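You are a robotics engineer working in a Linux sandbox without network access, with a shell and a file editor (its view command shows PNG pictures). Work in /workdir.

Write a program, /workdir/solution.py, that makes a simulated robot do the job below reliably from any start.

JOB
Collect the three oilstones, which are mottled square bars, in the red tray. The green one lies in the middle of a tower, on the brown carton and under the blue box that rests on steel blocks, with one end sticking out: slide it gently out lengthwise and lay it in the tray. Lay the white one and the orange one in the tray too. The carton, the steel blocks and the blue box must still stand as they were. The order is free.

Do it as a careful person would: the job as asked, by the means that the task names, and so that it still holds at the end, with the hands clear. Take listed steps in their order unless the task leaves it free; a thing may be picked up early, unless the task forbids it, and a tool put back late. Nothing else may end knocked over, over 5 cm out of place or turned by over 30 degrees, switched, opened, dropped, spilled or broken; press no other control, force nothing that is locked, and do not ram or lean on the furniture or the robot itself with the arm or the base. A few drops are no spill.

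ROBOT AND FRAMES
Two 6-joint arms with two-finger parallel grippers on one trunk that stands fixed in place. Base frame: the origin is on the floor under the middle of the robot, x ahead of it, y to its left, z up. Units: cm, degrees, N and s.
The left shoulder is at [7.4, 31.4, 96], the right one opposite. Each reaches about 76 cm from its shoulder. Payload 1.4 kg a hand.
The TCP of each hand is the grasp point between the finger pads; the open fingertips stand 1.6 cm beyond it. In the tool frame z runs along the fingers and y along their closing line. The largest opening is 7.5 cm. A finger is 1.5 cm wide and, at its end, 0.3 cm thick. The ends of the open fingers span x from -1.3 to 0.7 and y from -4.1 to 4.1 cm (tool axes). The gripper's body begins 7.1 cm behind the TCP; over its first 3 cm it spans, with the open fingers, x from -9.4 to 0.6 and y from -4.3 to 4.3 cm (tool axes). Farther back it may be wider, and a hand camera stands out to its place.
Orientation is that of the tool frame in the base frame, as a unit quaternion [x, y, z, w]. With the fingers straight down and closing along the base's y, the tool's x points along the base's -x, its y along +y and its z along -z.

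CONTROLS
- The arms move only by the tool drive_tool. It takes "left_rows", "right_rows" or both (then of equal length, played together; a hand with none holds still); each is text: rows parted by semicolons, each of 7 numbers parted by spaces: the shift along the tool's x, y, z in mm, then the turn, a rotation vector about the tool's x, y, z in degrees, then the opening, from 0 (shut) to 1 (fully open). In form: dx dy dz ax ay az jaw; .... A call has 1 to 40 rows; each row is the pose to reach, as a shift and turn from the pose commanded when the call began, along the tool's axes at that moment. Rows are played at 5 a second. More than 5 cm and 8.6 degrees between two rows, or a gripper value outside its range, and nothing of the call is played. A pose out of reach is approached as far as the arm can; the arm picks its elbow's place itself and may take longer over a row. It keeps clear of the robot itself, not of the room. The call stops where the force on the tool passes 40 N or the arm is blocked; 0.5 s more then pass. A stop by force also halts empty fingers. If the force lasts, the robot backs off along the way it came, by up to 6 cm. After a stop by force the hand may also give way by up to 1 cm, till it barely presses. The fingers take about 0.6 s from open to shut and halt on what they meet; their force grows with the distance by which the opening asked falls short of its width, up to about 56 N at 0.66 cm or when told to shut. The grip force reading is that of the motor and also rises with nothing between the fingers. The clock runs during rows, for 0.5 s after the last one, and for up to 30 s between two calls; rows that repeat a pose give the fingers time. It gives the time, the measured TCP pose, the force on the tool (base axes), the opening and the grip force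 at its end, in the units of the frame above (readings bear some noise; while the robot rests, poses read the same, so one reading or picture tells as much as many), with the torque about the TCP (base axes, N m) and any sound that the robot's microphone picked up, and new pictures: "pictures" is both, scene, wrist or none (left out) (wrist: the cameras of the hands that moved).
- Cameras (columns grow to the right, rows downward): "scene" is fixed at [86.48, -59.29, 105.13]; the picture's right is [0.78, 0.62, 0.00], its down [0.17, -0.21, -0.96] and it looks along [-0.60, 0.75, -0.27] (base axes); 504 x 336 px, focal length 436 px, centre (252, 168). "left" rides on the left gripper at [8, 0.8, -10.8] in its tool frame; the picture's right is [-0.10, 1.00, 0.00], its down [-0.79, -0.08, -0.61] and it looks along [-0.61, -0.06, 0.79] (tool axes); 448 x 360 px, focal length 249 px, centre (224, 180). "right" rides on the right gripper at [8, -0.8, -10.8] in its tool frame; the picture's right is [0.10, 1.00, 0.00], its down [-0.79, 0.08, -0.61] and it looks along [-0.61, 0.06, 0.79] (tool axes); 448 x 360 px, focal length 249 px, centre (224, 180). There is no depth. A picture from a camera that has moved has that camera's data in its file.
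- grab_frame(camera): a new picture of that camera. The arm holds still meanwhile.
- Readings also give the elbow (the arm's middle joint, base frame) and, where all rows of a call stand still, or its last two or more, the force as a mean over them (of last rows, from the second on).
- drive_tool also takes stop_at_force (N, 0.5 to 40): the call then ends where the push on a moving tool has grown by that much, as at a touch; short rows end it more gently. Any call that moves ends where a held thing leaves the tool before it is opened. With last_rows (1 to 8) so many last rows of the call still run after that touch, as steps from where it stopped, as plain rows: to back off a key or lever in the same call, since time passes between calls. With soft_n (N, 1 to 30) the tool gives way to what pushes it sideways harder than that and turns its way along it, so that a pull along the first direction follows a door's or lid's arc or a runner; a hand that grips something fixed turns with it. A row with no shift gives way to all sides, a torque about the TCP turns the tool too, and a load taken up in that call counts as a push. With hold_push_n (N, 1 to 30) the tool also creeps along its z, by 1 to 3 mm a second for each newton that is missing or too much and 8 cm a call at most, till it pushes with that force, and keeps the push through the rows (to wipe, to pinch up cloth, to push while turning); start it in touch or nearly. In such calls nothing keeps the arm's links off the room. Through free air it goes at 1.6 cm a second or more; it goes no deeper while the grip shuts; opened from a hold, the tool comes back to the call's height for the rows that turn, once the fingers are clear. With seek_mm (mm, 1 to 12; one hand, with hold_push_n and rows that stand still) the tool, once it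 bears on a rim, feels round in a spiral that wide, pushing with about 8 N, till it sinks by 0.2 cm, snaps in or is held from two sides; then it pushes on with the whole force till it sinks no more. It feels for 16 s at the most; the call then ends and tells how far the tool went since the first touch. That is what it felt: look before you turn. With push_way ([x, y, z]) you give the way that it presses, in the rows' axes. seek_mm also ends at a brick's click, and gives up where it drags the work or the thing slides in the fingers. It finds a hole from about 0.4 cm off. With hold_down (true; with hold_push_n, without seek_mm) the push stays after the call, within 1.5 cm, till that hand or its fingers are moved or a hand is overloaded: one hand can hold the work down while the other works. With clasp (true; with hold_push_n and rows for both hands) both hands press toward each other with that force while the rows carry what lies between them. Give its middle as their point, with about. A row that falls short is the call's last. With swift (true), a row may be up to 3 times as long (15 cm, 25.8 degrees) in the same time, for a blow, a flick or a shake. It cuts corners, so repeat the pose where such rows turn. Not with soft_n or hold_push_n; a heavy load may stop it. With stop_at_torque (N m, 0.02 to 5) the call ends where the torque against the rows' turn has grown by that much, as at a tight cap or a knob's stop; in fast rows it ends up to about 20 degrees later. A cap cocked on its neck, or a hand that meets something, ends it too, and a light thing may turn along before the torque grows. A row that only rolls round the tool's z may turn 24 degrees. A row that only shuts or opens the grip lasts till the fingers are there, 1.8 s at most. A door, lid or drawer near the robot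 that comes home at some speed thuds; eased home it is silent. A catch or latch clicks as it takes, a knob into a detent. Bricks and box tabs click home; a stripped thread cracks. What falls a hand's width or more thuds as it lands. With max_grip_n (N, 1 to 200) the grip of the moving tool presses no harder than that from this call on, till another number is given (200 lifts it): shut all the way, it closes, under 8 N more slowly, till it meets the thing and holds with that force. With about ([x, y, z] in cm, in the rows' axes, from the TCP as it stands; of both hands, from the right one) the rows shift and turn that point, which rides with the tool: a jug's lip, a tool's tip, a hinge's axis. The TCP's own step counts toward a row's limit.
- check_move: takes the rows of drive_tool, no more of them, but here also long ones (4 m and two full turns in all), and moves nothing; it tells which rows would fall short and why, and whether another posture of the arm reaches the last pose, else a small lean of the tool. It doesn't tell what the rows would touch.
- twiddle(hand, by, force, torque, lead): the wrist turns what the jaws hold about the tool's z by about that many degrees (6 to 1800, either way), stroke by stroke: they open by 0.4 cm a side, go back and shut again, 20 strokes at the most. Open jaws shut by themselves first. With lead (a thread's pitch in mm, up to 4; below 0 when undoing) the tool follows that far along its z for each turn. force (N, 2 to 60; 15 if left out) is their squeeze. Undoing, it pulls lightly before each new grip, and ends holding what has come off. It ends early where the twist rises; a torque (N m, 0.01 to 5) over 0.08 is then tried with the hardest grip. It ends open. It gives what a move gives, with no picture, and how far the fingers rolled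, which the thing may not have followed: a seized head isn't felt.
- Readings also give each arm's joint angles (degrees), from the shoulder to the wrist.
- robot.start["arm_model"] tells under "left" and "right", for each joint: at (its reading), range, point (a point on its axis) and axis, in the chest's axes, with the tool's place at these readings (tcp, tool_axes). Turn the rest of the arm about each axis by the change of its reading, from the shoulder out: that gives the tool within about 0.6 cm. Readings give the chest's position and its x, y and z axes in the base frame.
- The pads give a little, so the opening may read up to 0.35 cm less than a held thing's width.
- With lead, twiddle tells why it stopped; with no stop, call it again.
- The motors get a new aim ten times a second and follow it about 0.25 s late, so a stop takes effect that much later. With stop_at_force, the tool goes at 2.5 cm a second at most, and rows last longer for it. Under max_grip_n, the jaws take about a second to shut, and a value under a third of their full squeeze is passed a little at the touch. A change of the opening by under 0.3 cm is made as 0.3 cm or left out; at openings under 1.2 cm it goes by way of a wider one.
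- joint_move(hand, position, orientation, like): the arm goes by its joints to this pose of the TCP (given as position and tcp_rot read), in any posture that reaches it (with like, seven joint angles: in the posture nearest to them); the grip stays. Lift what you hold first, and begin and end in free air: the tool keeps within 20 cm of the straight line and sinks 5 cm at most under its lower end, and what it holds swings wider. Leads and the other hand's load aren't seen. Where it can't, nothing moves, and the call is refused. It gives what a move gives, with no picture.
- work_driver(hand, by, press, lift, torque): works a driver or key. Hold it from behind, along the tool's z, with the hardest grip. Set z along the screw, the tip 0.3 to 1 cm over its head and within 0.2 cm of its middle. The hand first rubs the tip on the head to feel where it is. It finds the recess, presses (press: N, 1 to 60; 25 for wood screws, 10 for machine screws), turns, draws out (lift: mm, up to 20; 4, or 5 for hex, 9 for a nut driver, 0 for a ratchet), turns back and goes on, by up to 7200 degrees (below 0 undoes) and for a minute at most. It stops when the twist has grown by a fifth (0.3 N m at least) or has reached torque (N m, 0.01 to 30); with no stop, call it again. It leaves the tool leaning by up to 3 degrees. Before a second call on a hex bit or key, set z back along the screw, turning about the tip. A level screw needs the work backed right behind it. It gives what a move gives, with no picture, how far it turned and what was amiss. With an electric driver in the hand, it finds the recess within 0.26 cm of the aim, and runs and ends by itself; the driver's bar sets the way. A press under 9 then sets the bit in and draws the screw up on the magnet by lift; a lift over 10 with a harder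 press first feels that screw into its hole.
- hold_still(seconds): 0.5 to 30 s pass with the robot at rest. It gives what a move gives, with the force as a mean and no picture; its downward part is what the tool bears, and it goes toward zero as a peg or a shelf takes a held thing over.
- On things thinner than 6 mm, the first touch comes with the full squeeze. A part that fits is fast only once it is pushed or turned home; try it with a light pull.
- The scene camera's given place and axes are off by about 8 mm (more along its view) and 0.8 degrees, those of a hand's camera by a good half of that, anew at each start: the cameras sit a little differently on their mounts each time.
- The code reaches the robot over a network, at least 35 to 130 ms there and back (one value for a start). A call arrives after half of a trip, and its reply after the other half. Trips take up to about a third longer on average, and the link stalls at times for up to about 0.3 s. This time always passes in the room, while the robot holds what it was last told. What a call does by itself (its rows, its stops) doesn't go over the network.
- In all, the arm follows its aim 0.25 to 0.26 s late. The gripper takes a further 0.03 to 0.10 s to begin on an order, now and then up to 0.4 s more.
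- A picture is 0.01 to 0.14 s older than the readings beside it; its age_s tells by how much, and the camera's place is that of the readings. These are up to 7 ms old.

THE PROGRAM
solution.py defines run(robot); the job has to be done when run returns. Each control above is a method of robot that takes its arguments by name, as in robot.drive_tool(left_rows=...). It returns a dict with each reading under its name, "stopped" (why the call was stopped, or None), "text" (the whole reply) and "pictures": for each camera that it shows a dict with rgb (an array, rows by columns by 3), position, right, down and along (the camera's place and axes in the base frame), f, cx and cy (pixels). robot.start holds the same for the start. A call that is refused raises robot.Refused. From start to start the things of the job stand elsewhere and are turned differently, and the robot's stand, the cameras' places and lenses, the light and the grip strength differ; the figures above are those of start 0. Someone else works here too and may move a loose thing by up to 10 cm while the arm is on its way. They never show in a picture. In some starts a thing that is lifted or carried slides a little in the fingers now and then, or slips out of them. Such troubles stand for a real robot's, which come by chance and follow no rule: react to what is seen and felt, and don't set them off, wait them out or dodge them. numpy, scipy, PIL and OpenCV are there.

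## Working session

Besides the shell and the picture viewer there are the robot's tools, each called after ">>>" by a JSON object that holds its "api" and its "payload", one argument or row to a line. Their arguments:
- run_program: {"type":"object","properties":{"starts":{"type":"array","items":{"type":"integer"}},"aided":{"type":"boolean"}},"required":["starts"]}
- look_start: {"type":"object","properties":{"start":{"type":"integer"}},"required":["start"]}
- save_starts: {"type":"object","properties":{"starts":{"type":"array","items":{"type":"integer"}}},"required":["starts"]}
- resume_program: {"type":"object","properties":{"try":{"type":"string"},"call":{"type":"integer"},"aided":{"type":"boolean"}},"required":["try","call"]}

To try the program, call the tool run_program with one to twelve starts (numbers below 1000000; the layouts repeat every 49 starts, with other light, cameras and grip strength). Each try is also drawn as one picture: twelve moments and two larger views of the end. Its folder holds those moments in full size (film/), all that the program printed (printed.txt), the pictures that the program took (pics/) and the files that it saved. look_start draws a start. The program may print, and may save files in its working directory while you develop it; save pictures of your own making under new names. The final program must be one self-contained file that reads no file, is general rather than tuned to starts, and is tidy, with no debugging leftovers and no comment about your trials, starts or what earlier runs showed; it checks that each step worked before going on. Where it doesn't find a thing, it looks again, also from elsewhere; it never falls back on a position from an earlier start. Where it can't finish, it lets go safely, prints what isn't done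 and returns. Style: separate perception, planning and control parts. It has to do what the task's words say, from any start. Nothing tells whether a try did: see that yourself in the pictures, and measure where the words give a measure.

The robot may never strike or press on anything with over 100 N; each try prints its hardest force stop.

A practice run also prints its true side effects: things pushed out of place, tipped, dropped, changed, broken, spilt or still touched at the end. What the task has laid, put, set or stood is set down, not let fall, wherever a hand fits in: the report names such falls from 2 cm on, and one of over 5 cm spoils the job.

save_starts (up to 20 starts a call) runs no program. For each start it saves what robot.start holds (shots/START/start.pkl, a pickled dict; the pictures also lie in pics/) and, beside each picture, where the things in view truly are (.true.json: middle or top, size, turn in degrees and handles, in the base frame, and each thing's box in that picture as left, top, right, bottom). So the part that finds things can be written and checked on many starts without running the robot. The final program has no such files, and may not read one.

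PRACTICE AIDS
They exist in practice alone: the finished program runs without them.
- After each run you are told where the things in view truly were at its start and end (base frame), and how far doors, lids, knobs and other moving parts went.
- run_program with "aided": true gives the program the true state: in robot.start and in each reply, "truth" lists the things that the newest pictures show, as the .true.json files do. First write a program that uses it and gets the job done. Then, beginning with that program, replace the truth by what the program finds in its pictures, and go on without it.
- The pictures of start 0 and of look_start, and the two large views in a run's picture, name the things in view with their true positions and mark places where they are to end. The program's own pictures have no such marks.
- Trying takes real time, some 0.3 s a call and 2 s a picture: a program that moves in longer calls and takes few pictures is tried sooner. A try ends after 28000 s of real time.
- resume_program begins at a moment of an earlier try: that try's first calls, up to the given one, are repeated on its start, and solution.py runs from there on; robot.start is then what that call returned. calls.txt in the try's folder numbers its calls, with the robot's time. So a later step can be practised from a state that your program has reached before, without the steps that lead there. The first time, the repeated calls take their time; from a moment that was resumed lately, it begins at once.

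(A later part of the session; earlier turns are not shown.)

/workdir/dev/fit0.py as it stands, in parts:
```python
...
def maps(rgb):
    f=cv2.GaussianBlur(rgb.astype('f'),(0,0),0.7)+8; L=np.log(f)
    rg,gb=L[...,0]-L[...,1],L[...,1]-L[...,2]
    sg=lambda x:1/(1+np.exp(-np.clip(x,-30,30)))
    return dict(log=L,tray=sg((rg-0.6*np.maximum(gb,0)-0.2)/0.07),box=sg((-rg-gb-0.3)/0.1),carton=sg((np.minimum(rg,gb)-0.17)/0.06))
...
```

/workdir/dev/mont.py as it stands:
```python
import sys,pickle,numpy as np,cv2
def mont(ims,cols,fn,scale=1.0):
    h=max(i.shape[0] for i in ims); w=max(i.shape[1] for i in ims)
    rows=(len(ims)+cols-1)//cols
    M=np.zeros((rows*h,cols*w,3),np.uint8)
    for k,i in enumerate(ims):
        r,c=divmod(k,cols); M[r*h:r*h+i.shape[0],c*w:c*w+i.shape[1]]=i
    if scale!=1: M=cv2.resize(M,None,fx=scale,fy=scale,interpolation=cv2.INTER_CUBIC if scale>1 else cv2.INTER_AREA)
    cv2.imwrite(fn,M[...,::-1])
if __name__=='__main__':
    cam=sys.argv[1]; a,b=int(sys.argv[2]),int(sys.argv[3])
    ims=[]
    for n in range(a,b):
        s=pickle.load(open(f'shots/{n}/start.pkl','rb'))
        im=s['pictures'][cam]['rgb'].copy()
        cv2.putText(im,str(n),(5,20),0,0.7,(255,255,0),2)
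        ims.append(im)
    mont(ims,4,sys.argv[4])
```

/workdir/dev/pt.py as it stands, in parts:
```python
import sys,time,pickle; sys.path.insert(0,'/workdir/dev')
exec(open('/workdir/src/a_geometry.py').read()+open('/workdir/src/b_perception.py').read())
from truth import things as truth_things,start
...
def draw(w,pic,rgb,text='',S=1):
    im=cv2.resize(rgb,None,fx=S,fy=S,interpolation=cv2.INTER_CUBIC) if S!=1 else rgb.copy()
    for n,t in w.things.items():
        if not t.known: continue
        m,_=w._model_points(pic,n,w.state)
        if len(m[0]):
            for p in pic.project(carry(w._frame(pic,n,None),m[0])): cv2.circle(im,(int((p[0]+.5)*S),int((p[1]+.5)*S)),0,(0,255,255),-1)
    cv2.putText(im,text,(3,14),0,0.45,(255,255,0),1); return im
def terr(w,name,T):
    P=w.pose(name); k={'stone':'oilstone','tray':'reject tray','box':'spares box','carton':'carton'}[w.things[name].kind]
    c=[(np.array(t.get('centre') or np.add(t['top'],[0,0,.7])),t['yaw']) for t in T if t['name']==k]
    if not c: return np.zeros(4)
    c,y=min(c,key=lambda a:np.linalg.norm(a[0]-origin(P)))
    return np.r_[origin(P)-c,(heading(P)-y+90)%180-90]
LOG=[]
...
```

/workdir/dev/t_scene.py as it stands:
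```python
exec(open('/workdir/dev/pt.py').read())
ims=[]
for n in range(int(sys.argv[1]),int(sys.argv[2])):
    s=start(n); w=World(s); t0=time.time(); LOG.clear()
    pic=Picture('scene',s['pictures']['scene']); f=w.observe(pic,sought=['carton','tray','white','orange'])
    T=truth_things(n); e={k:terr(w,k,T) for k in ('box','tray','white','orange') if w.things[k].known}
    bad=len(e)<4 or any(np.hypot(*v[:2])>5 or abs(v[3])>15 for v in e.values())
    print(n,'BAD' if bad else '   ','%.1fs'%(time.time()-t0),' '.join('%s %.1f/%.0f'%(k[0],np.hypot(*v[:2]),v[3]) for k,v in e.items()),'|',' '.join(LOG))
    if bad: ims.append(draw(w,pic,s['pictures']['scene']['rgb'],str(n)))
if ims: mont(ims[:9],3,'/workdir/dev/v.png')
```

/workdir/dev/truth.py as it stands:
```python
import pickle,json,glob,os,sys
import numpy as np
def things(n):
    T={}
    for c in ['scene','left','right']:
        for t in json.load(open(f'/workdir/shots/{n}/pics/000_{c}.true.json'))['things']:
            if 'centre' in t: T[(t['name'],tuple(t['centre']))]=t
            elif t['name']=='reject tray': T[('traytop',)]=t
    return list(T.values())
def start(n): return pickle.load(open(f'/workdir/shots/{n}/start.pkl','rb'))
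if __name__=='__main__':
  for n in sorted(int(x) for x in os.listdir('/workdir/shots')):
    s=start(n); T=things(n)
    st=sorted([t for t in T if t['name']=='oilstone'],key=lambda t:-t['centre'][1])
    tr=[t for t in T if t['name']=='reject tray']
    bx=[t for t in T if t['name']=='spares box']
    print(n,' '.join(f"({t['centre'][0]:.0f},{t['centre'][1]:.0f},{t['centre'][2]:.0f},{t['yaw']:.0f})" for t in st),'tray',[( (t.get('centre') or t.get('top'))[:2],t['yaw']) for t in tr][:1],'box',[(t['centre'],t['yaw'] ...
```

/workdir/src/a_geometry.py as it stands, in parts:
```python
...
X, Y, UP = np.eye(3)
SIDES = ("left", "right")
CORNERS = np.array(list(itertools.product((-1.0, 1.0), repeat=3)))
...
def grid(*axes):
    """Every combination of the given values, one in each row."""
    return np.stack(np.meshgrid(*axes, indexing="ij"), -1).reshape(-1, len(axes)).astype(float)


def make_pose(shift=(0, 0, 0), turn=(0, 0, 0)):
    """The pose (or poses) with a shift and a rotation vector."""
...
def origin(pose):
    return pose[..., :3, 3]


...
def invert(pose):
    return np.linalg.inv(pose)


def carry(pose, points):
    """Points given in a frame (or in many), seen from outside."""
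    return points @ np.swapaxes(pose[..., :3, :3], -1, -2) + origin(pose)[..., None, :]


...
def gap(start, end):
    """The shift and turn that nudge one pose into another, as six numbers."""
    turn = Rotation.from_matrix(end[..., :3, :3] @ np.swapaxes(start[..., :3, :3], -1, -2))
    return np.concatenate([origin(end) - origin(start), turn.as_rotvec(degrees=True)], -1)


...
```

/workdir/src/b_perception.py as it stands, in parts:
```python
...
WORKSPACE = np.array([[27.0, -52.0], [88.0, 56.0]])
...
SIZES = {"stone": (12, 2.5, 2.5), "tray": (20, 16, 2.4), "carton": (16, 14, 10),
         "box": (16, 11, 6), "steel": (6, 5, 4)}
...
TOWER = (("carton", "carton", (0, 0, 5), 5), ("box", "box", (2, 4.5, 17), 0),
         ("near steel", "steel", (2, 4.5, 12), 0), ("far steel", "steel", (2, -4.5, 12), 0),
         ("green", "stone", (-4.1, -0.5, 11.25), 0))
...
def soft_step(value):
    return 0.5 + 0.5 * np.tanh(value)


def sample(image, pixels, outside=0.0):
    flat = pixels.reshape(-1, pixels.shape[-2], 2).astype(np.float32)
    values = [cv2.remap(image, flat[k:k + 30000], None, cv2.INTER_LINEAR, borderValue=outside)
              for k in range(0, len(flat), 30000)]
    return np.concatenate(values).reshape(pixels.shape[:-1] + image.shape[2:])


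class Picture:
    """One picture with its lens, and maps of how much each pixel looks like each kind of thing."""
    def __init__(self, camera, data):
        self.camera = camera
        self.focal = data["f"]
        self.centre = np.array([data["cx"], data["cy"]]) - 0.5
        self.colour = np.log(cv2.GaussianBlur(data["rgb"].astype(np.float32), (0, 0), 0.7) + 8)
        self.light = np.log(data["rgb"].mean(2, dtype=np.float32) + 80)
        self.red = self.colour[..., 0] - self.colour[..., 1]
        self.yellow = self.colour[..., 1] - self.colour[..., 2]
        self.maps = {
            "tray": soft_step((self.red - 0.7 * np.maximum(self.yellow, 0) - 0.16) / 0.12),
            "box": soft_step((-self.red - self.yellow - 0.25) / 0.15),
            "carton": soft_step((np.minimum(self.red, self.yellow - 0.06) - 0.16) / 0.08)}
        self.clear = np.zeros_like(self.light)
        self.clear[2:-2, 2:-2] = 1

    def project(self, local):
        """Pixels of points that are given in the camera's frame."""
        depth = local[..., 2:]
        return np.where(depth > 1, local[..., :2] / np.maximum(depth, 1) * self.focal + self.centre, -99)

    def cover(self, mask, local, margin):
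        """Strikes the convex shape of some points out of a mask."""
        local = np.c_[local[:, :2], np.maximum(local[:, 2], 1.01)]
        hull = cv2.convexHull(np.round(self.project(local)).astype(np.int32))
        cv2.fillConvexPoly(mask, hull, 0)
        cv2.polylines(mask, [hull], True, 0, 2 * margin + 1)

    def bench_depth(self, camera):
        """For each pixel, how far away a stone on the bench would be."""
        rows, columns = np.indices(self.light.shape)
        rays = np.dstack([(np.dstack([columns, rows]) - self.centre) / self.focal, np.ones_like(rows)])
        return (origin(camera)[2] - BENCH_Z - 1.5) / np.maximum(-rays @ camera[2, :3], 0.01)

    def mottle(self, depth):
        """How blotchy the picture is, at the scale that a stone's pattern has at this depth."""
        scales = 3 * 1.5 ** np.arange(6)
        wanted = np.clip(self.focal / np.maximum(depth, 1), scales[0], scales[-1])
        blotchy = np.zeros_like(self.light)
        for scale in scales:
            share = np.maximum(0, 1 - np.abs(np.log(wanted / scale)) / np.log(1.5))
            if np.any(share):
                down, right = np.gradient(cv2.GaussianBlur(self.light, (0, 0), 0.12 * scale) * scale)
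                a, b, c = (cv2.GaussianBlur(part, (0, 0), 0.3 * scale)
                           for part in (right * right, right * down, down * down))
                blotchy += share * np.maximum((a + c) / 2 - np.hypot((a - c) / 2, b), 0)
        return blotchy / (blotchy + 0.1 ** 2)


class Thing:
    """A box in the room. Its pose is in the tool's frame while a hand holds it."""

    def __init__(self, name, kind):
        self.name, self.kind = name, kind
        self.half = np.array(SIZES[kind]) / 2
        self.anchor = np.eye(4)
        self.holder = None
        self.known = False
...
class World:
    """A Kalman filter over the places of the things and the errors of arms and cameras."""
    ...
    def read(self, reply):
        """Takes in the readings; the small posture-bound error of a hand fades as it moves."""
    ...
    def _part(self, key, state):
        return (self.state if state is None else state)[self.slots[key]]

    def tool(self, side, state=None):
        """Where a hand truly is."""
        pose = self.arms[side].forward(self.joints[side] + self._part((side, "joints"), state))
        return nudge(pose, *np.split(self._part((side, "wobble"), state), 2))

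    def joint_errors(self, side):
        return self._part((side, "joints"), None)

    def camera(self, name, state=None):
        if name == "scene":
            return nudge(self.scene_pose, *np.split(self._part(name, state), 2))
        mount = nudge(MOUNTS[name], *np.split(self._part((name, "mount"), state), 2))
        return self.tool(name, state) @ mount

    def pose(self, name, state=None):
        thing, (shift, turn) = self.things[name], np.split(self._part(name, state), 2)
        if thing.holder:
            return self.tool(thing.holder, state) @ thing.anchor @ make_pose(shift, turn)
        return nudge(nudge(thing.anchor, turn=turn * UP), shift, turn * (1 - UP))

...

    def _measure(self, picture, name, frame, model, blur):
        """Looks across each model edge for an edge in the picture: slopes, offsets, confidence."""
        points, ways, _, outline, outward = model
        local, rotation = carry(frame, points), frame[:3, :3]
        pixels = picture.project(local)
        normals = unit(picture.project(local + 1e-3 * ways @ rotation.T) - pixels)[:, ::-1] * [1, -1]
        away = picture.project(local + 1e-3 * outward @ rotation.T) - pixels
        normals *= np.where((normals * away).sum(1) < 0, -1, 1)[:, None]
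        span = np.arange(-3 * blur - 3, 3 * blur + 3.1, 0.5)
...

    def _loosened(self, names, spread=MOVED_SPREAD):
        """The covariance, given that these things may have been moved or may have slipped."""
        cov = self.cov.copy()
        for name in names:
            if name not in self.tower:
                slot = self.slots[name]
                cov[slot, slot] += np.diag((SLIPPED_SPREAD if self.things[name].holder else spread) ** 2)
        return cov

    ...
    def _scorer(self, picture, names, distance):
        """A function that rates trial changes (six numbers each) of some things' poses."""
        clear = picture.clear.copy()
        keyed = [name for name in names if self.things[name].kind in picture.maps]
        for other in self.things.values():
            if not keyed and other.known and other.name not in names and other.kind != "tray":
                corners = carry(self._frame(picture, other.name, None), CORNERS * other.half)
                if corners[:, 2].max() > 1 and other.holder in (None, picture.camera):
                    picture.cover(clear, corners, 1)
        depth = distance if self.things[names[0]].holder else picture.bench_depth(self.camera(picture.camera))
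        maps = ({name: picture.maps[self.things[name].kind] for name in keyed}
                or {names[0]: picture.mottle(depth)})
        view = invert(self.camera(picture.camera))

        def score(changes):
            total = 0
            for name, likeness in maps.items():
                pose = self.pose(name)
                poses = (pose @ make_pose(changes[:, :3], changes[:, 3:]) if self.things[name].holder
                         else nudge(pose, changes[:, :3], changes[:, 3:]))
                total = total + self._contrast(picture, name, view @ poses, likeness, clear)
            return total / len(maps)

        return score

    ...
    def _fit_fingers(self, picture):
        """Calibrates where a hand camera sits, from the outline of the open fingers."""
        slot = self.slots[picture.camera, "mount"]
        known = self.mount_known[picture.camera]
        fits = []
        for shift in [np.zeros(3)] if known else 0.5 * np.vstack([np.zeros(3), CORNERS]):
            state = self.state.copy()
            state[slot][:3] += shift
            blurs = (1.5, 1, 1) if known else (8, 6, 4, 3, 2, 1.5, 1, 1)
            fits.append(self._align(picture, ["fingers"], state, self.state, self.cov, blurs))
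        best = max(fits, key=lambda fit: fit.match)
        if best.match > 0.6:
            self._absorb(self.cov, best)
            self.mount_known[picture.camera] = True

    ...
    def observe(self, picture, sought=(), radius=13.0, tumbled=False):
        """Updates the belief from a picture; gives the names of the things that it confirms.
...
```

View /workdir/dev/v.png

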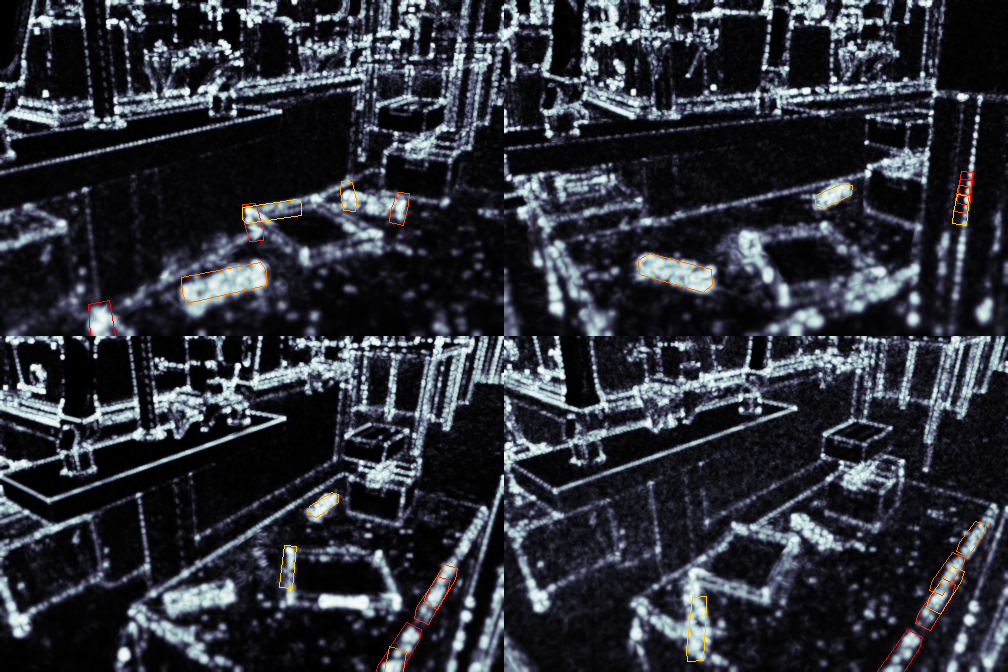

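```bash
cd /workdir && cat > dev/mkcal.py <<'E'
# calibrate every saved picture against the truth, keep (rgb, lens, camera pose, true poses)
exec(open('/workdir/dev/pt.py').read())
def true_poses(T):
    st=sorted([t for t in T if t['name']=='oilstone'],key=lambda t:(-round(t['centre'][2]),-t['centre'][1]))
    P={}
    for n,t in zip(('green','white','orange'),st): P[n]=make_pose(np.r_[t['centre'][:2],82.25 if n=='green' else 72.25],t['yaw']*UP)
    tr=[t for t in T if t['name']=='reject tray'][0]
    P['tray']=make_pose(np.r_[(tr.get('centre') or tr.get('top'))[:2],72.2],tr['yaw']*UP)
    return P
if __name__=='__main__':
  out=[]
  for n in range(60):
    s=start(n); w=World(s); d=s['pictures']['scene']; pic=Picture('scene',d)
    w.observe(pic,sought=['carton','tray'])
    P=true_poses(truth_things(n))
    for k in ('tray','green'):
        if not w.things[k].known: print(n,'missing',k); continue
        H=np.zeros((2,len(w.state))); H[:,w.slots[k].start:w.slots[k].start+2]=np.eye(2)
        r=origin(P[k])[:2]-origin(w.pose(k))[:2]
        K=w.cov@H.T@np.linalg.inv(H@w.cov@H.T+0.01*np.eye(2)); w.state=w.state+K@r; w.cov=w.cov-K@H@w.cov
    for k in ('white','orange'): P[k][2,3]+=w.state[w.slots['tray']][2]
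    out.append((n,d,w.camera('scene'),P,{k:w.pose(k) for k in w.things if w.things[k].known}))
  pickle.dump(out,open('dev/cal_scene.pkl','wb'))
E
export OMP_NUM_THREADS=1 OPENBLAS_NUM_THREADS=1; python3 dev/mkcal.py; python3 -c "import sklearn" 
```

```text
Traceback (most recent call last):
  File "<string>", line 1, in <module>
    import sklearn
ModuleNotFoundError: No module named 'sklearn'
```

```bash
cd /workdir && cat > dev/t_feat.py <<'E'
exec(open('/workdir/dev/pt.py').read())
from scipy.optimize import minimize
D=pickle.load(open('dev/cal_scene.pkl','rb'))
def feats(pic,cam,tray):
    depth=pic.bench_depth(cam); scales=3*1.5**np.arange(6)
    wanted=np.clip(pic.focal/np.maximum(depth,1),3,scales[-1])
    ring=Thing('t','tray'); x,y=ring.half[:2]+3
    pts=np.vstack([grid(np.linspace(-x,x,15),(-y,y),(-1.2,)),grid((-x,x),np.linspace(-y,y,15),(-1.2,))])
    px=pic.project(carry(invert(cam)@tray,pts)); ok=sample(pic.clear,px)>.99
    green=(pic.yellow-pic.red)/2
    base=np.dstack([pic.light,green,pic.red+pic.yellow,pic.maps['tray']]).astype(np.float32)
    ref=np.median(sample(base,px)[ok],0)
    F=0
    for sc in scales:
        share=np.maximum(0,1-np.abs(np.log(wanted/sc))/np.log(1.5))
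        if not share.any(): continue
        f=[]
        for s1,s2 in ((0.12,0.3),(0.25,0.4)):
            dn,rt=np.gradient(cv2.GaussianBlur(pic.light,(0,0),s1*sc)*sc)
            a,b,c=(cv2.GaussianBlur(p,(0,0),s2*sc) for p in (rt*rt,rt*dn,dn*dn))
            h=np.hypot((a-c)/2,b); f+=[np.log(np.sqrt(np.maximum((a+c)/2-h,0))+.01),np.log(np.sqrt((a+c)/2+h)+.01)]
        bl=cv2.GaussianBlur(base,(0,0),0.35*sc)
        F=F+share[...,None]*np.dstack(f+[bl-ref*[1,1,1,0],bl[...,:3]])
    return F,depth,ref
X_,Y_=[],[]; refs=[]; rs=np.random.RandomState(0)
for n,d,cam,P,K in D:
    pic=Picture('scene',d); F,depth,ref=feats(pic,cam,P['tray']); refs.append(ref)
    pos=np.ones(depth.shape,np.uint8); near=pos.copy()
    for k in ('white','orange'):
        pic.cover(pos,carry(invert(cam)@P[k],CORNERS*[5.6,.85,.85]),0); pic.cover(near,carry(invert(cam)@P[k],CORNERS*[6.6,1.8,1.8]),0)
    for k,kind,*_ in TOWER:
        if k in K: pic.cover(near,carry(invert(cam)@K[k],CORNERS*np.array(SIZES[kind])/2),1)
    r,c=np.indices(depth.shape); W=carry(cam,(np.dstack([(np.dstack([c,r])-pic.centre)/pic.focal,np.ones_like(r)])*depth[...,None]).reshape(-1,3)).reshape(depth.shape+(3,))
    ws=((W[...,:2]>WORKSPACE[0])&(W[...,:2]<WORKSPACE[1])).all(-1)
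    a=F[pos==0]; b=F[(near==1)&ws&(F[...,0]>np.log(0.05))]
    X_+=[a[rs.randint(len(a),size=300)],b[rs.randint(len(b),size=3000)]]; Y_+=[np.ones(300),np.zeros(3000)]
X_=np.vstack(X_); Y_=np.concatenate(Y_); names='s1 l1 s2 l2 dlight dgreen dwarm tray light green warm'.split()
print('bench ref',np.percentile(refs,[0,10,50,90,100],0))
for i,nm in enumerate(names): print(nm,np.percentile(X_[Y_==1,i],[2,10,50,90,98]),np.percentile(X_[Y_==0,i],[2,10,50,90,98]))
def fit(idx):
    A=np.c_[X_[:,idx],np.ones(len(X_))]; w=np.zeros(A.shape[1]); wt=np.where(Y_==1,5,1)
    for _ in range(12):
        p=1/(1+np.exp(-A@w)); w+=np.linalg.solve(A.T@(A*(wt*p*(1-p))[:,None])+1e-3*np.eye(len(w)),A.T@(wt*(Y_-p)))
    z=A@w; print([names[i] for i in idx],w,'fp@80,90,95',[round((z[Y_==0]>np.percentile(z[Y_==1],q)).mean(),4) for q in (20,10,5)])
for idx in ([0],[2],[0,1],[2,3],[2,4],[2,4,5],[2,4,5,7],[0,4,5,7],[0,1,4,5,7],[2,3,4,5,7],[2,8,9,7],[2,8,9,10,7],[0,1,2,3,4,5,6,7]): fit(idx)
E
export OMP_NUM_THREADS=1 OPENBLAS_NUM_THREADS=1; python3 dev/t_feat.py
```

```text
bench ref [[ 5.05 -0.01  0.1   0.  ]
 [ 5.16  0.06  0.16  0.  ]
 [ 5.3   0.1   0.25  0.01]
 [ 5.4   0.13  0.35  0.02]
 [ 5.47  0.16  0.5   0.14]]
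s1 [-2.36 -2.05 -1.55 -1.11 -0.85] [-2.98 -2.92 -2.49 -1.74 -1.26]
l1 [-1.59 -1.24 -0.73 -0.26  0.  ] [-2.72 -2.44 -1.47 -0.49 -0.08]
s2 [-2.53 -2.26 -1.86 -1.48 -1.24] [-3.63 -3.43 -2.99 -2.3  -1.79]
l2 [-1.78 -1.53 -1.1  -0.71 -0.44] [-3.19 -2.83 -1.74 -0.88 -0.5 ]
dlight [-0.26 -0.15  0.1   0.36  0.45] [-0.68 -0.5  -0.12  0.14  0.27]
dgreen [-0.15 -0.13 -0.1  -0.05 -0.  ] [-0.49 -0.35 -0.    0.05  0.1 ]
dwarm [-0.23 -0.17  0.01  0.21  0.3 ] [-0.23 -0.13 -0.    0.49  0.78]
tray [0.02 0.04 0.13 0.33 0.45] [0.   0.   0.01 0.96 1.  ]
light [5.01 5.14 5.4  5.66 5.75] [4.63 4.8  5.17 5.44 5.58]
green [-0.05 -0.03  0.    0.03  0.05] [-0.39 -0.25  0.09  0.14  0.16]
warm [0.01 0.06 0.26 0.48 0.61] [0.   0.11 0.26 0.75 1.07]
['s1'] [3.81 6.81] fp@80,90,95 [np.float64(0.1409), np.float64(0.2172), np.float64(0.2994)]
['s2'] [ 5.43 11.98] fp@80,90,95 [np.float64(0.058), np.float64(0.0893), np.float64(0.1239)]
['s1', 'l1'] [3.44 0.63 6.71] fp@80,90,95 [np.float64(0.1366), np.float64(0.2107), np.float64(0.2885)]
['s2', 'l2'] [ 5.07  0.9  12.35] fp@80,90,95 [np.float64(0.0558), np.float64(0.0844), np.float64(0.1169)]
['s2', 'dlight'] [ 5.57  6.2  12.43] fp@80,90,95 [np.float64(0.0324), np.float64(0.0605), np.float64(0.0971)]
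['s2', 'dlight', 'dgreen'] [ 5.48  6.46 -2.18 12.05] fp@80,90,95 [np.float64(0.0319), np.float64(0.0594), np.float64(0.0943)]
['s2', 'dlight', 'dgreen', 'tray'] [  5.49   5.72 -12.48  -4.79  12.09] fp@80,90,95 [np.float64(0.0292), np.float64(0.0558), np.float64(0.0913)]
['s1', 'dlight', 'dgreen', 'tray'] [  3.92   6.31 -13.95  -4.33   6.75] fp@80,90,95 [np.float64(0.0676), np.float64(0.1374), np.float64(0.2211)]
['s1', 'l1', 'dlight', 'dgreen', 'tray'] [  3.45   0.7    6.31 -13.35  -4.3    6.62] fp@80,90,95 [np.float64(0.0662), np.float64(0.133), np.float64(0.2151)]
['s2', 'l2', 'dlight', 'dgreen', 'tray'] [  5.11   0.73   5.7  -11.6   -4.54  12.28] fp@80,90,95 [np.float64(0.0286), np.float64(0.0549), np.float64(0.0886)]
['s2', 'light', 'green', 'tray'] [  5.42   4.54 -18.72  -7.61 -10.31] fp@80,90,95 [np.float64(0.0289), np.float64(0.0562), np.float64(0.0933)]
['s2', 'light', 'green', 'warm', 'tray'] [  5.48   5.24 -19.87   3.02 -10.13 -14.37] fp@80,90,95 [np.float64(0.027), np.float64(0.0551), np.float64(0.0925)]
['s1', 'l1', 's2', 'l2', 'dlight', 'dgreen', 'dwarm', 'tray'] [-2.83  0.41  7.77  0.64  6.78 -9.47  4.07 -6.62 13.61] fp@80,90,95 [np.float64(0.0229), np.float64(0.0451), np.float64(0.0806)]
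```

```bash
cd /workdir && python3 - <<'E'
p='src/b_perception.py'; s=open(p).read()
a=s.index('    def mottle(self, depth):'); b=s.index('class Thing:')
s=s[:a]+'''    def mottle(self, depth, pale):
        """How much each pixel looks like a stone at this depth: blotchy and, if so asked, pale."""
        scales = 3 * 1.5 ** np.arange(6)
        wanted = np.clip(self.focal / np.maximum(depth, 1), scales[0], scales[-1])
        paleness = 2.2 * (self.light - 5.4) - 4.5 * (self.yellow - self.red) - 3.5 * self.maps["tray"]
        level = np.zeros_like(self.light)
        for scale in scales:
            share = np.maximum(0, 1 - np.abs(np.log(wanted / scale)) / np.log(1.5))
            if np.any(share):
                down, right = np.gradient(blur(self.light, 0.25 * scale) * scale)
                a, b, c = (blur(part, 0.4 * scale) for part in (right * right, right * down, down * down))
                weakest = np.maximum((a + c) / 2 - np.hypot((a - c) / 2, b), 1e-6)
                level += share * (1.2 * np.log(weakest / 0.065 ** 2) + pale * blur(paleness, 0.35 * scale))
        return soft_step(level)


'''+s[b:]
s=s.replace("def sample(image","""def blur(image, width):
    return cv2.GaussianBlur(image, (0, 0), width)


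def sample(image""")
s=s.replace("np.log(cv2.GaussianBlur(data[\"rgb\"].astype(np.float32), (0, 0), 0.7) + 8)","np.log(blur(data[\"rgb\"].astype(np.float32), 0.7) + 8)")
s=s.replace("picture.mottle(depth)","picture.mottle(depth, names[0] != \"green\")")
# rename the edge search width
a=s.index('    def _measure('); b=s.index('    def _loosened(')
import re
t=re.sub(r'\bblurs\b','widths',s[a:b]); t=re.sub(r'\bblur\b','width',t); s=s[:a]+t+s[b:]
s=s.replace("blurs = (1.5","widths = (1.5").replace("self.cov, blurs)","self.cov, widths)")
open(p,'w').write(s)
p='dev/t_scene.py'; s=open(p).read()
s=s.replace("if w.things[k].known}","if w.things[k].known}; dup=len(e)==4 and np.linalg.norm(origin(w.pose('white'))-origin(w.pose('orange')))<8").replace("bad=len(e)<4 or","bad=dup or len(e)<4 or").replace(">5 or",">6 or").replace("    print(n,","    if bad or len(sys.argv)>3: print(n,")
open(p,'w').write(s)
E
export OMP_NUM_THREADS=1 OPENBLAS_NUM_THREADS=1; python3 dev/t_scene.py 0 30 all
```

```text
0     2.3s b 0.9/0 t 0.9/1 w 1.0/4 o 0.5/1 | ca 0.75/0.55/1.0 tr 0.76/0.61/1.0 st 0.86/0.53/1.0 st 0.77/0.46/1.0
1     2.0s b 1.1/0 t 0.2/-0 w 1.1/0 o 0.5/-1 | ca 0.76/0.54/1.0 tr 0.62/0.75/1.0 st 0.81/0.60/1.0 st 0.85/0.48/1.0
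2 BAD 2.2s b 2.9/0 t 1.5/1 w 2.0/2 o 8.2/-40 | ca 0.57/0.35/1.0 tr 0.50/0.52/1.0 st 0.70/0.51/1.0 st 0.44/0.40/1.0
3     2.1s b 0.6/0 t 0.9/-1 w 0.5/-0 o 0.6/7 | ca 0.74/0.51/1.0 tr 0.68/0.63/1.0 st 0.73/0.73/1.0 st 0.42/0.53/1.0
4 BAD 1.9s b 1.6/0 t 1.1/-1 w 1.7/4 o 5.6/-89 | ca 0.66/0.42/1.0 tr 0.78/0.63/1.0 st 0.73/0.51/1.0 st 0.40/0.48/1.0
5     2.4s b 1.7/0 t 1.4/0 w 2.1/1 o 1.4/1 | ca 0.65/0.48/1.0 tr 0.57/0.64/1.0 st 0.78/0.48/1.0 st 0.67/0.58/1.0
6     2.2s b 1.9/1 t 1.1/-1 w 1.6/7 o 0.3/-12 | ca 0.69/0.41/1.0 tr 0.62/0.59/1.0 st 0.81/0.61/1.0 st 0.71/0.36/1.0
7     2.1s b 2.8/-1 t 0.4/-2 w 0.5/5 o 0.5/-1 | ca 0.30/0.27/1.0 tr 0.60/0.70/1.0 st 0.65/0.55/1.0 st 0.72/0.47/1.0
8     1.9s b 3.9/-0 t 3.3/-1 w 2.4/-2 o 2.5/-1 | ca 0.70/0.52/1.0 tr 0.78/0.64/1.0 st 0.76/0.58/1.0 st 0.68/0.53/1.0
9     2.1s b 3.9/1 t 2.8/1 w 2.4/2 o 3.2/2 | ca 0.71/0.49/1.0 tr 0.75/0.70/1.0 st 0.82/0.51/1.0 st 0.71/0.60/1.0
10     1.9s b 2.4/-1 t 0.9/-3 w 0.5/0 o 0.7/-1 | ca 0.64/0.35/1.0 tr 0.76/0.65/1.0 st 0.85/0.61/1.0 st 0.78/0.56/1.0
11     2.2s b 4.8/0 t 2.7/1 w 3.7/3 o 1.6/1 | ca 0.73/0.60/0.9 tr 0.77/0.65/1.0 st 0.85/0.57/1.0 st 0.64/0.51/1.0
12     1.9s b 3.0/1 t 2.3/1 w 2.1/1 o 2.3/0 | ca 0.78/0.47/1.0 tr 0.73/0.76/1.0 st 0.81/0.72/1.0 st 0.70/0.56/1.0
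13     2.2s b 2.1/0 t 1.4/-0 w 2.2/-0 o 1.4/-3 | ca 0.75/0.60/1.0 tr 0.78/0.78/1.0 st 0.78/0.70/1.0 st 0.66/0.49/1.0
14     2.2s b 1.0/0 t 0.8/0 w 0.7/-1 o 1.0/-4 | ca 0.71/0.57/1.0 tr 0.67/0.59/1.0 st 0.81/0.57/1.0 st 0.49/0.60/1.0
15     2.1s b 1.5/0 t 0.9/0 w 0.9/1 o 1.2/5 | ca 0.70/0.51/1.0 tr 0.42/0.54/1.0 st 0.75/0.61/1.0 st 0.65/0.56/1.0
16     2.1s b 2.3/-0 t 1.5/-0 w 1.3/5 o 2.2/8 | ca 0.70/0.50/1.0 tr 0.61/0.74/1.0 st 0.60/0.53/1.0 st 0.55/0.51/1.0
17     1.8s b 3.2/-0 t 1.7/1 w 1.3/0 o 2.1/2 | ca 0.70/0.47/1.0 tr 0.74/0.80/1.0 st 0.80/0.74/1.0 st 0.83/0.62/1.0
18     1.9s b 5.4/-1 t 2.9/0 w 3.2/2 o 2.8/0 | ca 0.40/0.34/1.0 tr 0.79/0.76/1.0 st 0.77/0.50/1.0 st 0.73/0.50/1.0
19     2.0s b 3.4/0 t 2.3/0 w 2.0/1 o 2.0/0 | ca 0.69/0.62/1.0 tr 0.70/0.78/1.0 st 0.82/0.61/1.0 st 0.68/0.57/1.0
20 BAD 1.9s b 3.0/-1 t 3.0/-1 w 3.5/-1 o 13.1/79 | ca 0.63/0.56/1.0 tr 0.59/0.71/1.0 st 0.73/0.67/1.0 st 0.39/0.36/1.0
21     1.8s b 1.2/-0 t 1.1/0 w 0.5/1 o 0.7/8 | ca 0.71/0.50/1.0 tr 0.75/0.59/1.0 st 0.69/0.58/1.0 st 0.70/0.45/1.0
22     2.2s b 1.0/-0 t 1.1/0 w 2.8/0 o 0.3/5 | ca 0.67/0.49/1.0 tr 0.80/0.63/1.0 st 0.57/0.58/1.0 st 0.52/0.54/1.0
23     2.1s b 1.4/1 t 1.5/-0 w 1.0/0 o 0.9/1 | ca 0.74/0.49/1.0 tr 0.68/0.64/1.0 st 0.75/0.75/1.0 st 0.61/0.59/1.0
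24     2.0s b 1.9/1 t 1.3/1 w 1.2/3 o 1.2/14 | ca 0.72/0.49/1.0 tr 0.79/0.61/1.0 st 0.77/0.47/1.0 st 0.43/0.42/1.0
25     2.0s b 1.0/1 t 1.2/-1 w 0.8/-1 o 0.9/1 | ca 0.72/0.47/1.0 tr 0.65/0.65/1.0 st 0.90/0.60/1.0 st 0.69/0.65/1.0
26 BAD 1.9s b 4.8/-1 t 2.7/3 w 2.3/0 o 31.2/-28 | ca 0.36/0.25/1.0 tr 0.75/0.56/1.0 st 0.91/0.44/1.0 st 0.69/0.39/0.8
27     2.0s b 0.9/1 t 0.7/-1 w 0.4/4 o 1.0/-1 | ca 0.67/0.41/1.0 tr 0.62/0.61/1.0 st 0.79/0.55/1.0 st 0.71/0.51/1.0
28     1.8s b 4.0/-1 t 1.8/-1 w 2.9/-0 o 1.7/-1 | ca 0.61/0.39/1.0 tr 0.70/0.71/1.0 st 0.77/0.45/1.0 st 0.73/0.45/1.0
29     2.0s b 0.9/-0 t 0.9/0 w 0.7/-0 o 0.9/0 | ca 0.63/0.40/1.0 tr 0.75/0.72/1.0 st 0.87/0.78/1.0 st 0.80/0.73/1.0
```

```bash
cd /workdir && cat > dev/t_seq.py <<'E'
exec(open('/workdir/dev/pt.py').read())
st=int(sys.argv[1]); show=[int(a) for a in sys.argv[2:]]
log,s=pickle.load(open('runs/006_start%d/log.pkl'%st,'rb')); w=World(s)
w.observe(Picture('scene',s['pictures']['scene']),sought=['carton','tray'])
ims=[]
for k,(tag,side,rd,d,T) in enumerate(log):
    w.read(rd); pic=Picture(side,d); LOG.clear(); t0=time.time()
    before={n:invert(w.tool(side))@w.pose(n) for n in w.things}
    f=w.observe(pic,sought=[n for n in ('white','orange') if not w.things[n].known or tag=='stone14'])
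    out=[]
    for n in ('green','tray','white','orange'):
        if n in f:
            g=gap(before[n],invert(w.tool(side))@w.pose(n)); e=terr(w,n,T)
            out.append('%s d%.1f/%.1f e%.1f/%.1f'%(n[0],np.linalg.norm(g[:3]),np.linalg.norm(g[3:]),np.linalg.norm(e[:3]),e[3]))
    print(k,tag,side[0],'%.1fs'%(time.time()-t0),'; '.join(out),'|',' '.join(LOG))
    if k in show: ims.append(draw(w,pic,d['rgb'],str(k)))
for side in SIDES: print(side,w.joint_errors(side),w._part((side,'mount'),None))
if ims: mont(ims,4,'/workdir/dev/v.png')
E
export OMP_NUM_THREADS=1 OPENBLAS_NUM_THREADS=1; python3 dev/t_seq.py 2; python3 dev/t_seq.py 19
```

```text
0 over r 3.2s g d1.9/2.4 e2.1/0.1; t d0.5/2.0 e0.8/1.5; w d47.3/48.4 e1.5/1.5; o d54.5/10.7 e0.3/1.2 | ca 0.48/0.27/0.4 tr 0.60/0.87/0.8 st 0.86/0.62/1.0 st 0.78/0.56/0.3
1 over r 1.3s t d0.5/0.8 e0.4/1.2; o d0.5/0.7 e0.3/1.3 | tr 0.64/0.77/0.8 st 0.79/0.70/1.0
2 over r 2.3s g d0.5/1.2 e1.5/0.1; t d0.9/1.0 e0.5/1.0; w d0.7/1.1 e0.1/1.6; o d1.1/1.0 e1.1/1.2 | ca 0.48/0.29/0.5 tr 0.59/0.87/0.9 st 0.87/0.63/0.9 st 0.76/0.69/0.8
3 over r 0.9s t d0.6/0.7 e0.6/1.0; o d0.6/0.7 e1.1/1.1 | tr 0.80/0.72/0.6 st 0.82/0.52/1.0
4 over r 1.8s g d0.3/0.5 e1.3/0.3; t d0.2/0.5 e0.6/1.0; w d0.3/0.5 e0.3/1.6; o d0.2/0.5 e1.2/1.1 | ca 0.59/0.23/0.3 tr 0.75/0.79/0.6 st 0.84/0.65/1.0 st 0.82/0.47/0.8
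5 over r 1.5s t d0.2/0.2 e0.8/1.1; w d0.3/0.2 e0.5/1.7; o d0.1/0.3 e1.3/1.0 | tr 0.79/0.84/0.9 st 0.72/0.52/0.6 st 0.80/0.47/0.4
6 stone14 r 1.5s t d0.5/0.3 e0.5/0.8; o d0.5/0.2 e0.9/0.9 | tr 0.58/0.80/0.5 !st 0.27/0.16/0.5 st 0.72/0.52/1.0
7 stone8 r 1.0s t d0.1/0.1 e0.6/0.9; o d0.1/0.1 e0.9/0.9 | tr 0.56/0.74/0.4 st 0.73/0.52/1.0
8 stone4 r 0.8s o d0.8/1.8 e6.2/1.7 | st 0.30/0.44/1.0
9 stone14 r 1.5s t d0.3/0.1 e0.6/0.9 | tr 0.58/0.73/0.4 !st 0.24/0.00/0.3 !st 0.23/0.28/0.7
10 stone8 r 1.0s t d0.1/0.2 e0.7/0.7; o d0.2/0.5 e7.8/1.0 | tr 0.53/0.62/0.4 st 0.34/0.40/0.8
11 stone4 r 1.0s t d0.2/0.1 e0.8/0.6; o d1.7/1.0 e6.1/-0.2 | tr 0.45/0.56/0.3 st 0.37/0.49/0.9
12 tray r 1.0s t d0.2/0.5 e0.7/0.7; w d0.3/0.4 e0.6/1.2 | tr 0.72/0.80/0.6 st 0.82/0.54/0.6
13 tray r 1.0s t d0.7/0.5 e1.2/0.6; w d0.4/0.4 e0.6/1.4 | tr 0.49/0.81/0.5 st 0.85/0.45/1.0
14 over l 0.9s g d1.0/2.1 e1.3/-0.2 | ca 0.75/0.51/0.7
15 over l 1.5s t d0.3/1.4 e1.4/0.1; w d0.5/1.4 e0.8/0.9; o d4.6/14.3 e2.8/14.5 | tr 0.86/0.66/0.9 st 0.72/0.72/1.0 st 0.70/0.35/1.0
16 over l 1.2s g d0.1/0.1 e1.3/0.2; w d0.7/0.3 e0.9/1.1 | ca 0.53/0.21/0.5 st 0.73/0.62/1.0
17 over l 1.3s t d0.5/0.4 e1.5/0.4; w d0.5/0.3 e0.8/0.9; o d0.6/0.8 e3.0/15.2 | tr 0.83/0.77/1.0 st 0.73/0.64/0.4 st 0.55/0.36/1.0
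18 over l 1.1s g d0.1/0.4 e1.1/0.3; w d0.2/0.3 e0.8/0.8 | ca 0.60/0.31/0.6 st 0.77/0.68/1.0
19 over l 0.9s t d0.5/0.5 e1.5/0.3; o d0.6/6.3 e2.5/9.1 | tr 0.86/0.88/1.0 st 0.68/0.47/1.0
20 tray l 1.0s t d0.5/0.5 e1.6/0.2; o d4.9/0.4 e6.7/8.3 | tr 0.78/0.81/0.5 st 0.54/0.16/0.6
21 tower10 l 1.2s g d0.3/0.4 e1.1/0.3; w d0.2/0.4 e1.2/0.0 | ca 0.70/0.21/0.4 st 0.80/0.77/1.0
22 tower10 l 0.7s w d0.1/0.1 e1.1/-0.0 | st 0.80/0.73/1.0
23 tower10 l 0.7s w d0.1/0.1 e1.1/0.0 | st 0.81/0.70/0.9
left [-0.7  -0.31  0.16 -1.32 -1.33 -1.61] [ 0.05  0.13 -0.47 -0.12  0.22  0.33]
right [ 0.04 -0.88  0.37 -1.01  2.1  -1.54] [-0.65  0.12  0.89  0.06  0.18 -0.25]
0 over r 3.2s g d2.2/1.4 e3.0/-0.3; t d1.7/1.3 e1.7/-0.0; w d54.8/51.4 e1.3/0.4; o d38.7/4.4 e2.0/-0.4 | ca 0.63/0.24/0.5 tr 0.77/0.78/0.8 st 0.86/0.69/0.4 st 0.89/0.57/0.8
1 over r 2.4s g d2.4/1.0 e1.7/-0.5; t d1.7/0.9 e0.9/-0.1; w d1.4/0.9 e0.5/1.0; o d1.8/1.1 e0.5/0.6 | ca 0.51/0.16/0.5 tr 0.85/0.69/0.8 st 0.81/0.78/1.0 st 0.69/0.58/1.0
2 over r 2.1s g d0.8/0.5 e1.2/-0.3; t d0.6/0.5 e0.6/0.1; w d0.4/0.6 e0.4/0.6; o d0.6/0.5 e0.2/0.6 | ca 0.68/0.38/1.0 tr 0.74/0.75/1.0 st 0.81/0.60/0.7 st 0.87/0.69/0.3
3 over r 1.4s g d0.3/0.2 e1.2/-0.2; t d0.3/0.2 e0.6/0.2; o d0.2/0.2 e0.3/0.6 | ca 0.57/0.04/0.4 tr 0.80/0.79/0.9 st 0.91/0.63/1.0
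4 over r 0.8s g d0.4/0.3 e1.3/-0.3; t d0.3/0.4 e0.7/0.0 | ca 0.51/0.43/0.7 tr 0.80/0.86/0.7
5 over r 1.0s t d0.4/0.2 e1.0/0.1; o d0.3/0.3 e0.7/0.6 | tr 0.81/0.75/0.9 st 0.86/0.58/0.7
6 stone14 r 0.9s w d0.3/0.2 e0.7/0.6 | st 0.81/0.71/1.0
7 stone8 r 0.9s w d0.2/0.1 e0.8/0.5 | st 0.76/0.66/1.0
8 stone4 r 0.9s w d0.1/0.2 e0.9/0.5 | st 0.81/0.69/1.0
9 stone14 r 0.9s w d0.3/0.3 e0.9/0.5 | st 0.82/0.71/0.8
10 stone8 r 0.9s w d0.1/0.0 e0.9/0.5 | st 0.77/0.69/1.0
11 stone4 r 0.9s w d0.1/0.1 e0.9/0.5 | st 0.73/0.68/1.0
12 tray r 1.1s t d1.4/0.5 e2.0/-0.2 | !ca 0.14/0.17/0.4 tr 0.67/0.80/0.6
13 over l 1.2s g d2.0/4.5 e1.9/-0.2; t d3.4/4.5 e1.4/-0.1 | ca 0.62/0.26/0.6 tr 0.76/0.76/0.6
14 over l 2.2s g d0.6/0.4 e1.6/0.2; t d0.9/0.4 e1.2/0.4; w d0.5/0.4 e1.0/0.7; o d0.4/1.0 e0.8/-0.0 | ca 0.73/0.11/0.4 tr 0.77/0.66/0.9 st 0.67/0.77/1.0 st 0.60/0.61/0.7
15 over l 1.1s g d0.6/0.7 e1.5/0.3; t d0.3/0.5 e1.2/0.3 | ca 0.67/0.26/0.6 tr 0.73/0.80/0.6
16 over l 0.9s t d0.4/0.6 e1.2/0.3; o d0.5/0.5 e0.9/0.1 | tr 0.83/0.78/0.8 st 0.74/0.52/1.0
17 over l 0.8s g d0.4/0.5 e1.6/0.5; t d0.3/0.5 e1.2/0.4 | ca 0.64/0.31/0.8 tr 0.88/0.70/0.5
18 over l 1.9s g d0.3/0.4 e1.6/0.6; t d0.4/0.5 e1.2/0.5; w d0.5/0.5 e1.0/0.9; o d0.4/0.4 e1.0/0.4 | ca 0.56/0.45/0.3 tr 0.85/0.80/0.9 st 0.72/0.58/1.0 st 0.78/0.47/0.9
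19 stone14 l 1.6s t d0.2/0.2 e1.2/0.4; w d0.3/0.2 e1.0/0.8; o d0.5/0.5 e0.7/0.8 | tr 0.77/0.52/0.4 st 0.68/0.73/1.0 st 0.69/0.63/1.0
20 stone8 l 1.7s w d0.1/0.1 e1.0/0.8; o d0.4/0.4 e0.8/0.4 | st 0.71/0.70/1.0 st 0.71/0.61/1.0
21 stone4 l 1.6s w d0.1/0.2 e1.0/0.8; o d0.1/0.3 e0.8/0.6 | st 0.85/0.44/0.7 st 0.76/0.69/1.0
22 stone14 l 2.0s g d0.2/0.2 e1.6/0.6; t d0.3/0.3 e1.2/0.5; w d0.4/0.2 e1.0/0.8; o d0.3/0.1 e0.8/0.5 | ca 0.65/0.18/0.4 tr 0.77/0.68/0.8 st 0.79/0.71/1.0 st 0.72/0.68/0.8
23 stone8 l 1.9s t d0.1/0.3 e1.2/0.5; w d0.1/0.3 e1.0/0.8; o d0.1/0.3 e0.8/0.3 | tr 0.81/0.64/0.7 st 0.79/0.73/1.0 st 0.81/0.65/1.0
24 stone4 l 1.9s t d0.1/0.3 e1.2/0.6; w d0.2/0.3 e1.0/0.8; o d0.1/0.2 e0.8/0.3 | tr 0.83/0.60/0.6 st 0.79/0.71/1.0 st 0.79/0.67/1.0
25 tray l 0.3s t d0.5/0.2 e1.2/0.6 | tr 0.78/0.80/0.6
left [-0.73 -0.48  1.14  0.05  1.49 -3.79] [-0.43  0.48  0.07  0.25  0.01 -0.13]
right [ 0.   -0.09 -0.54 -0.67 -0.47 -0.36] [0.48 0.02 0.28 0.06 0.26 0.27]
```

```bash
cd /workdir && export OMP_NUM_THREADS=1 OPENBLAS_NUM_THREADS=1; python3 dev/t_seq.py 2 7 8 9 10 15 20 21 22 >/dev/null; cp dev/v.png dev/v2.png;  python3 dev/t_seq.py 19 11 12 13 15 >/dev/null; python3 -c "
import cv2,numpy as np
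cv2.imwrite('dev/v.png',np.vstack([cv2.imread('dev/v2.png'),cv2.imread('dev/v.png')]))"
```

```text
(no output)
```

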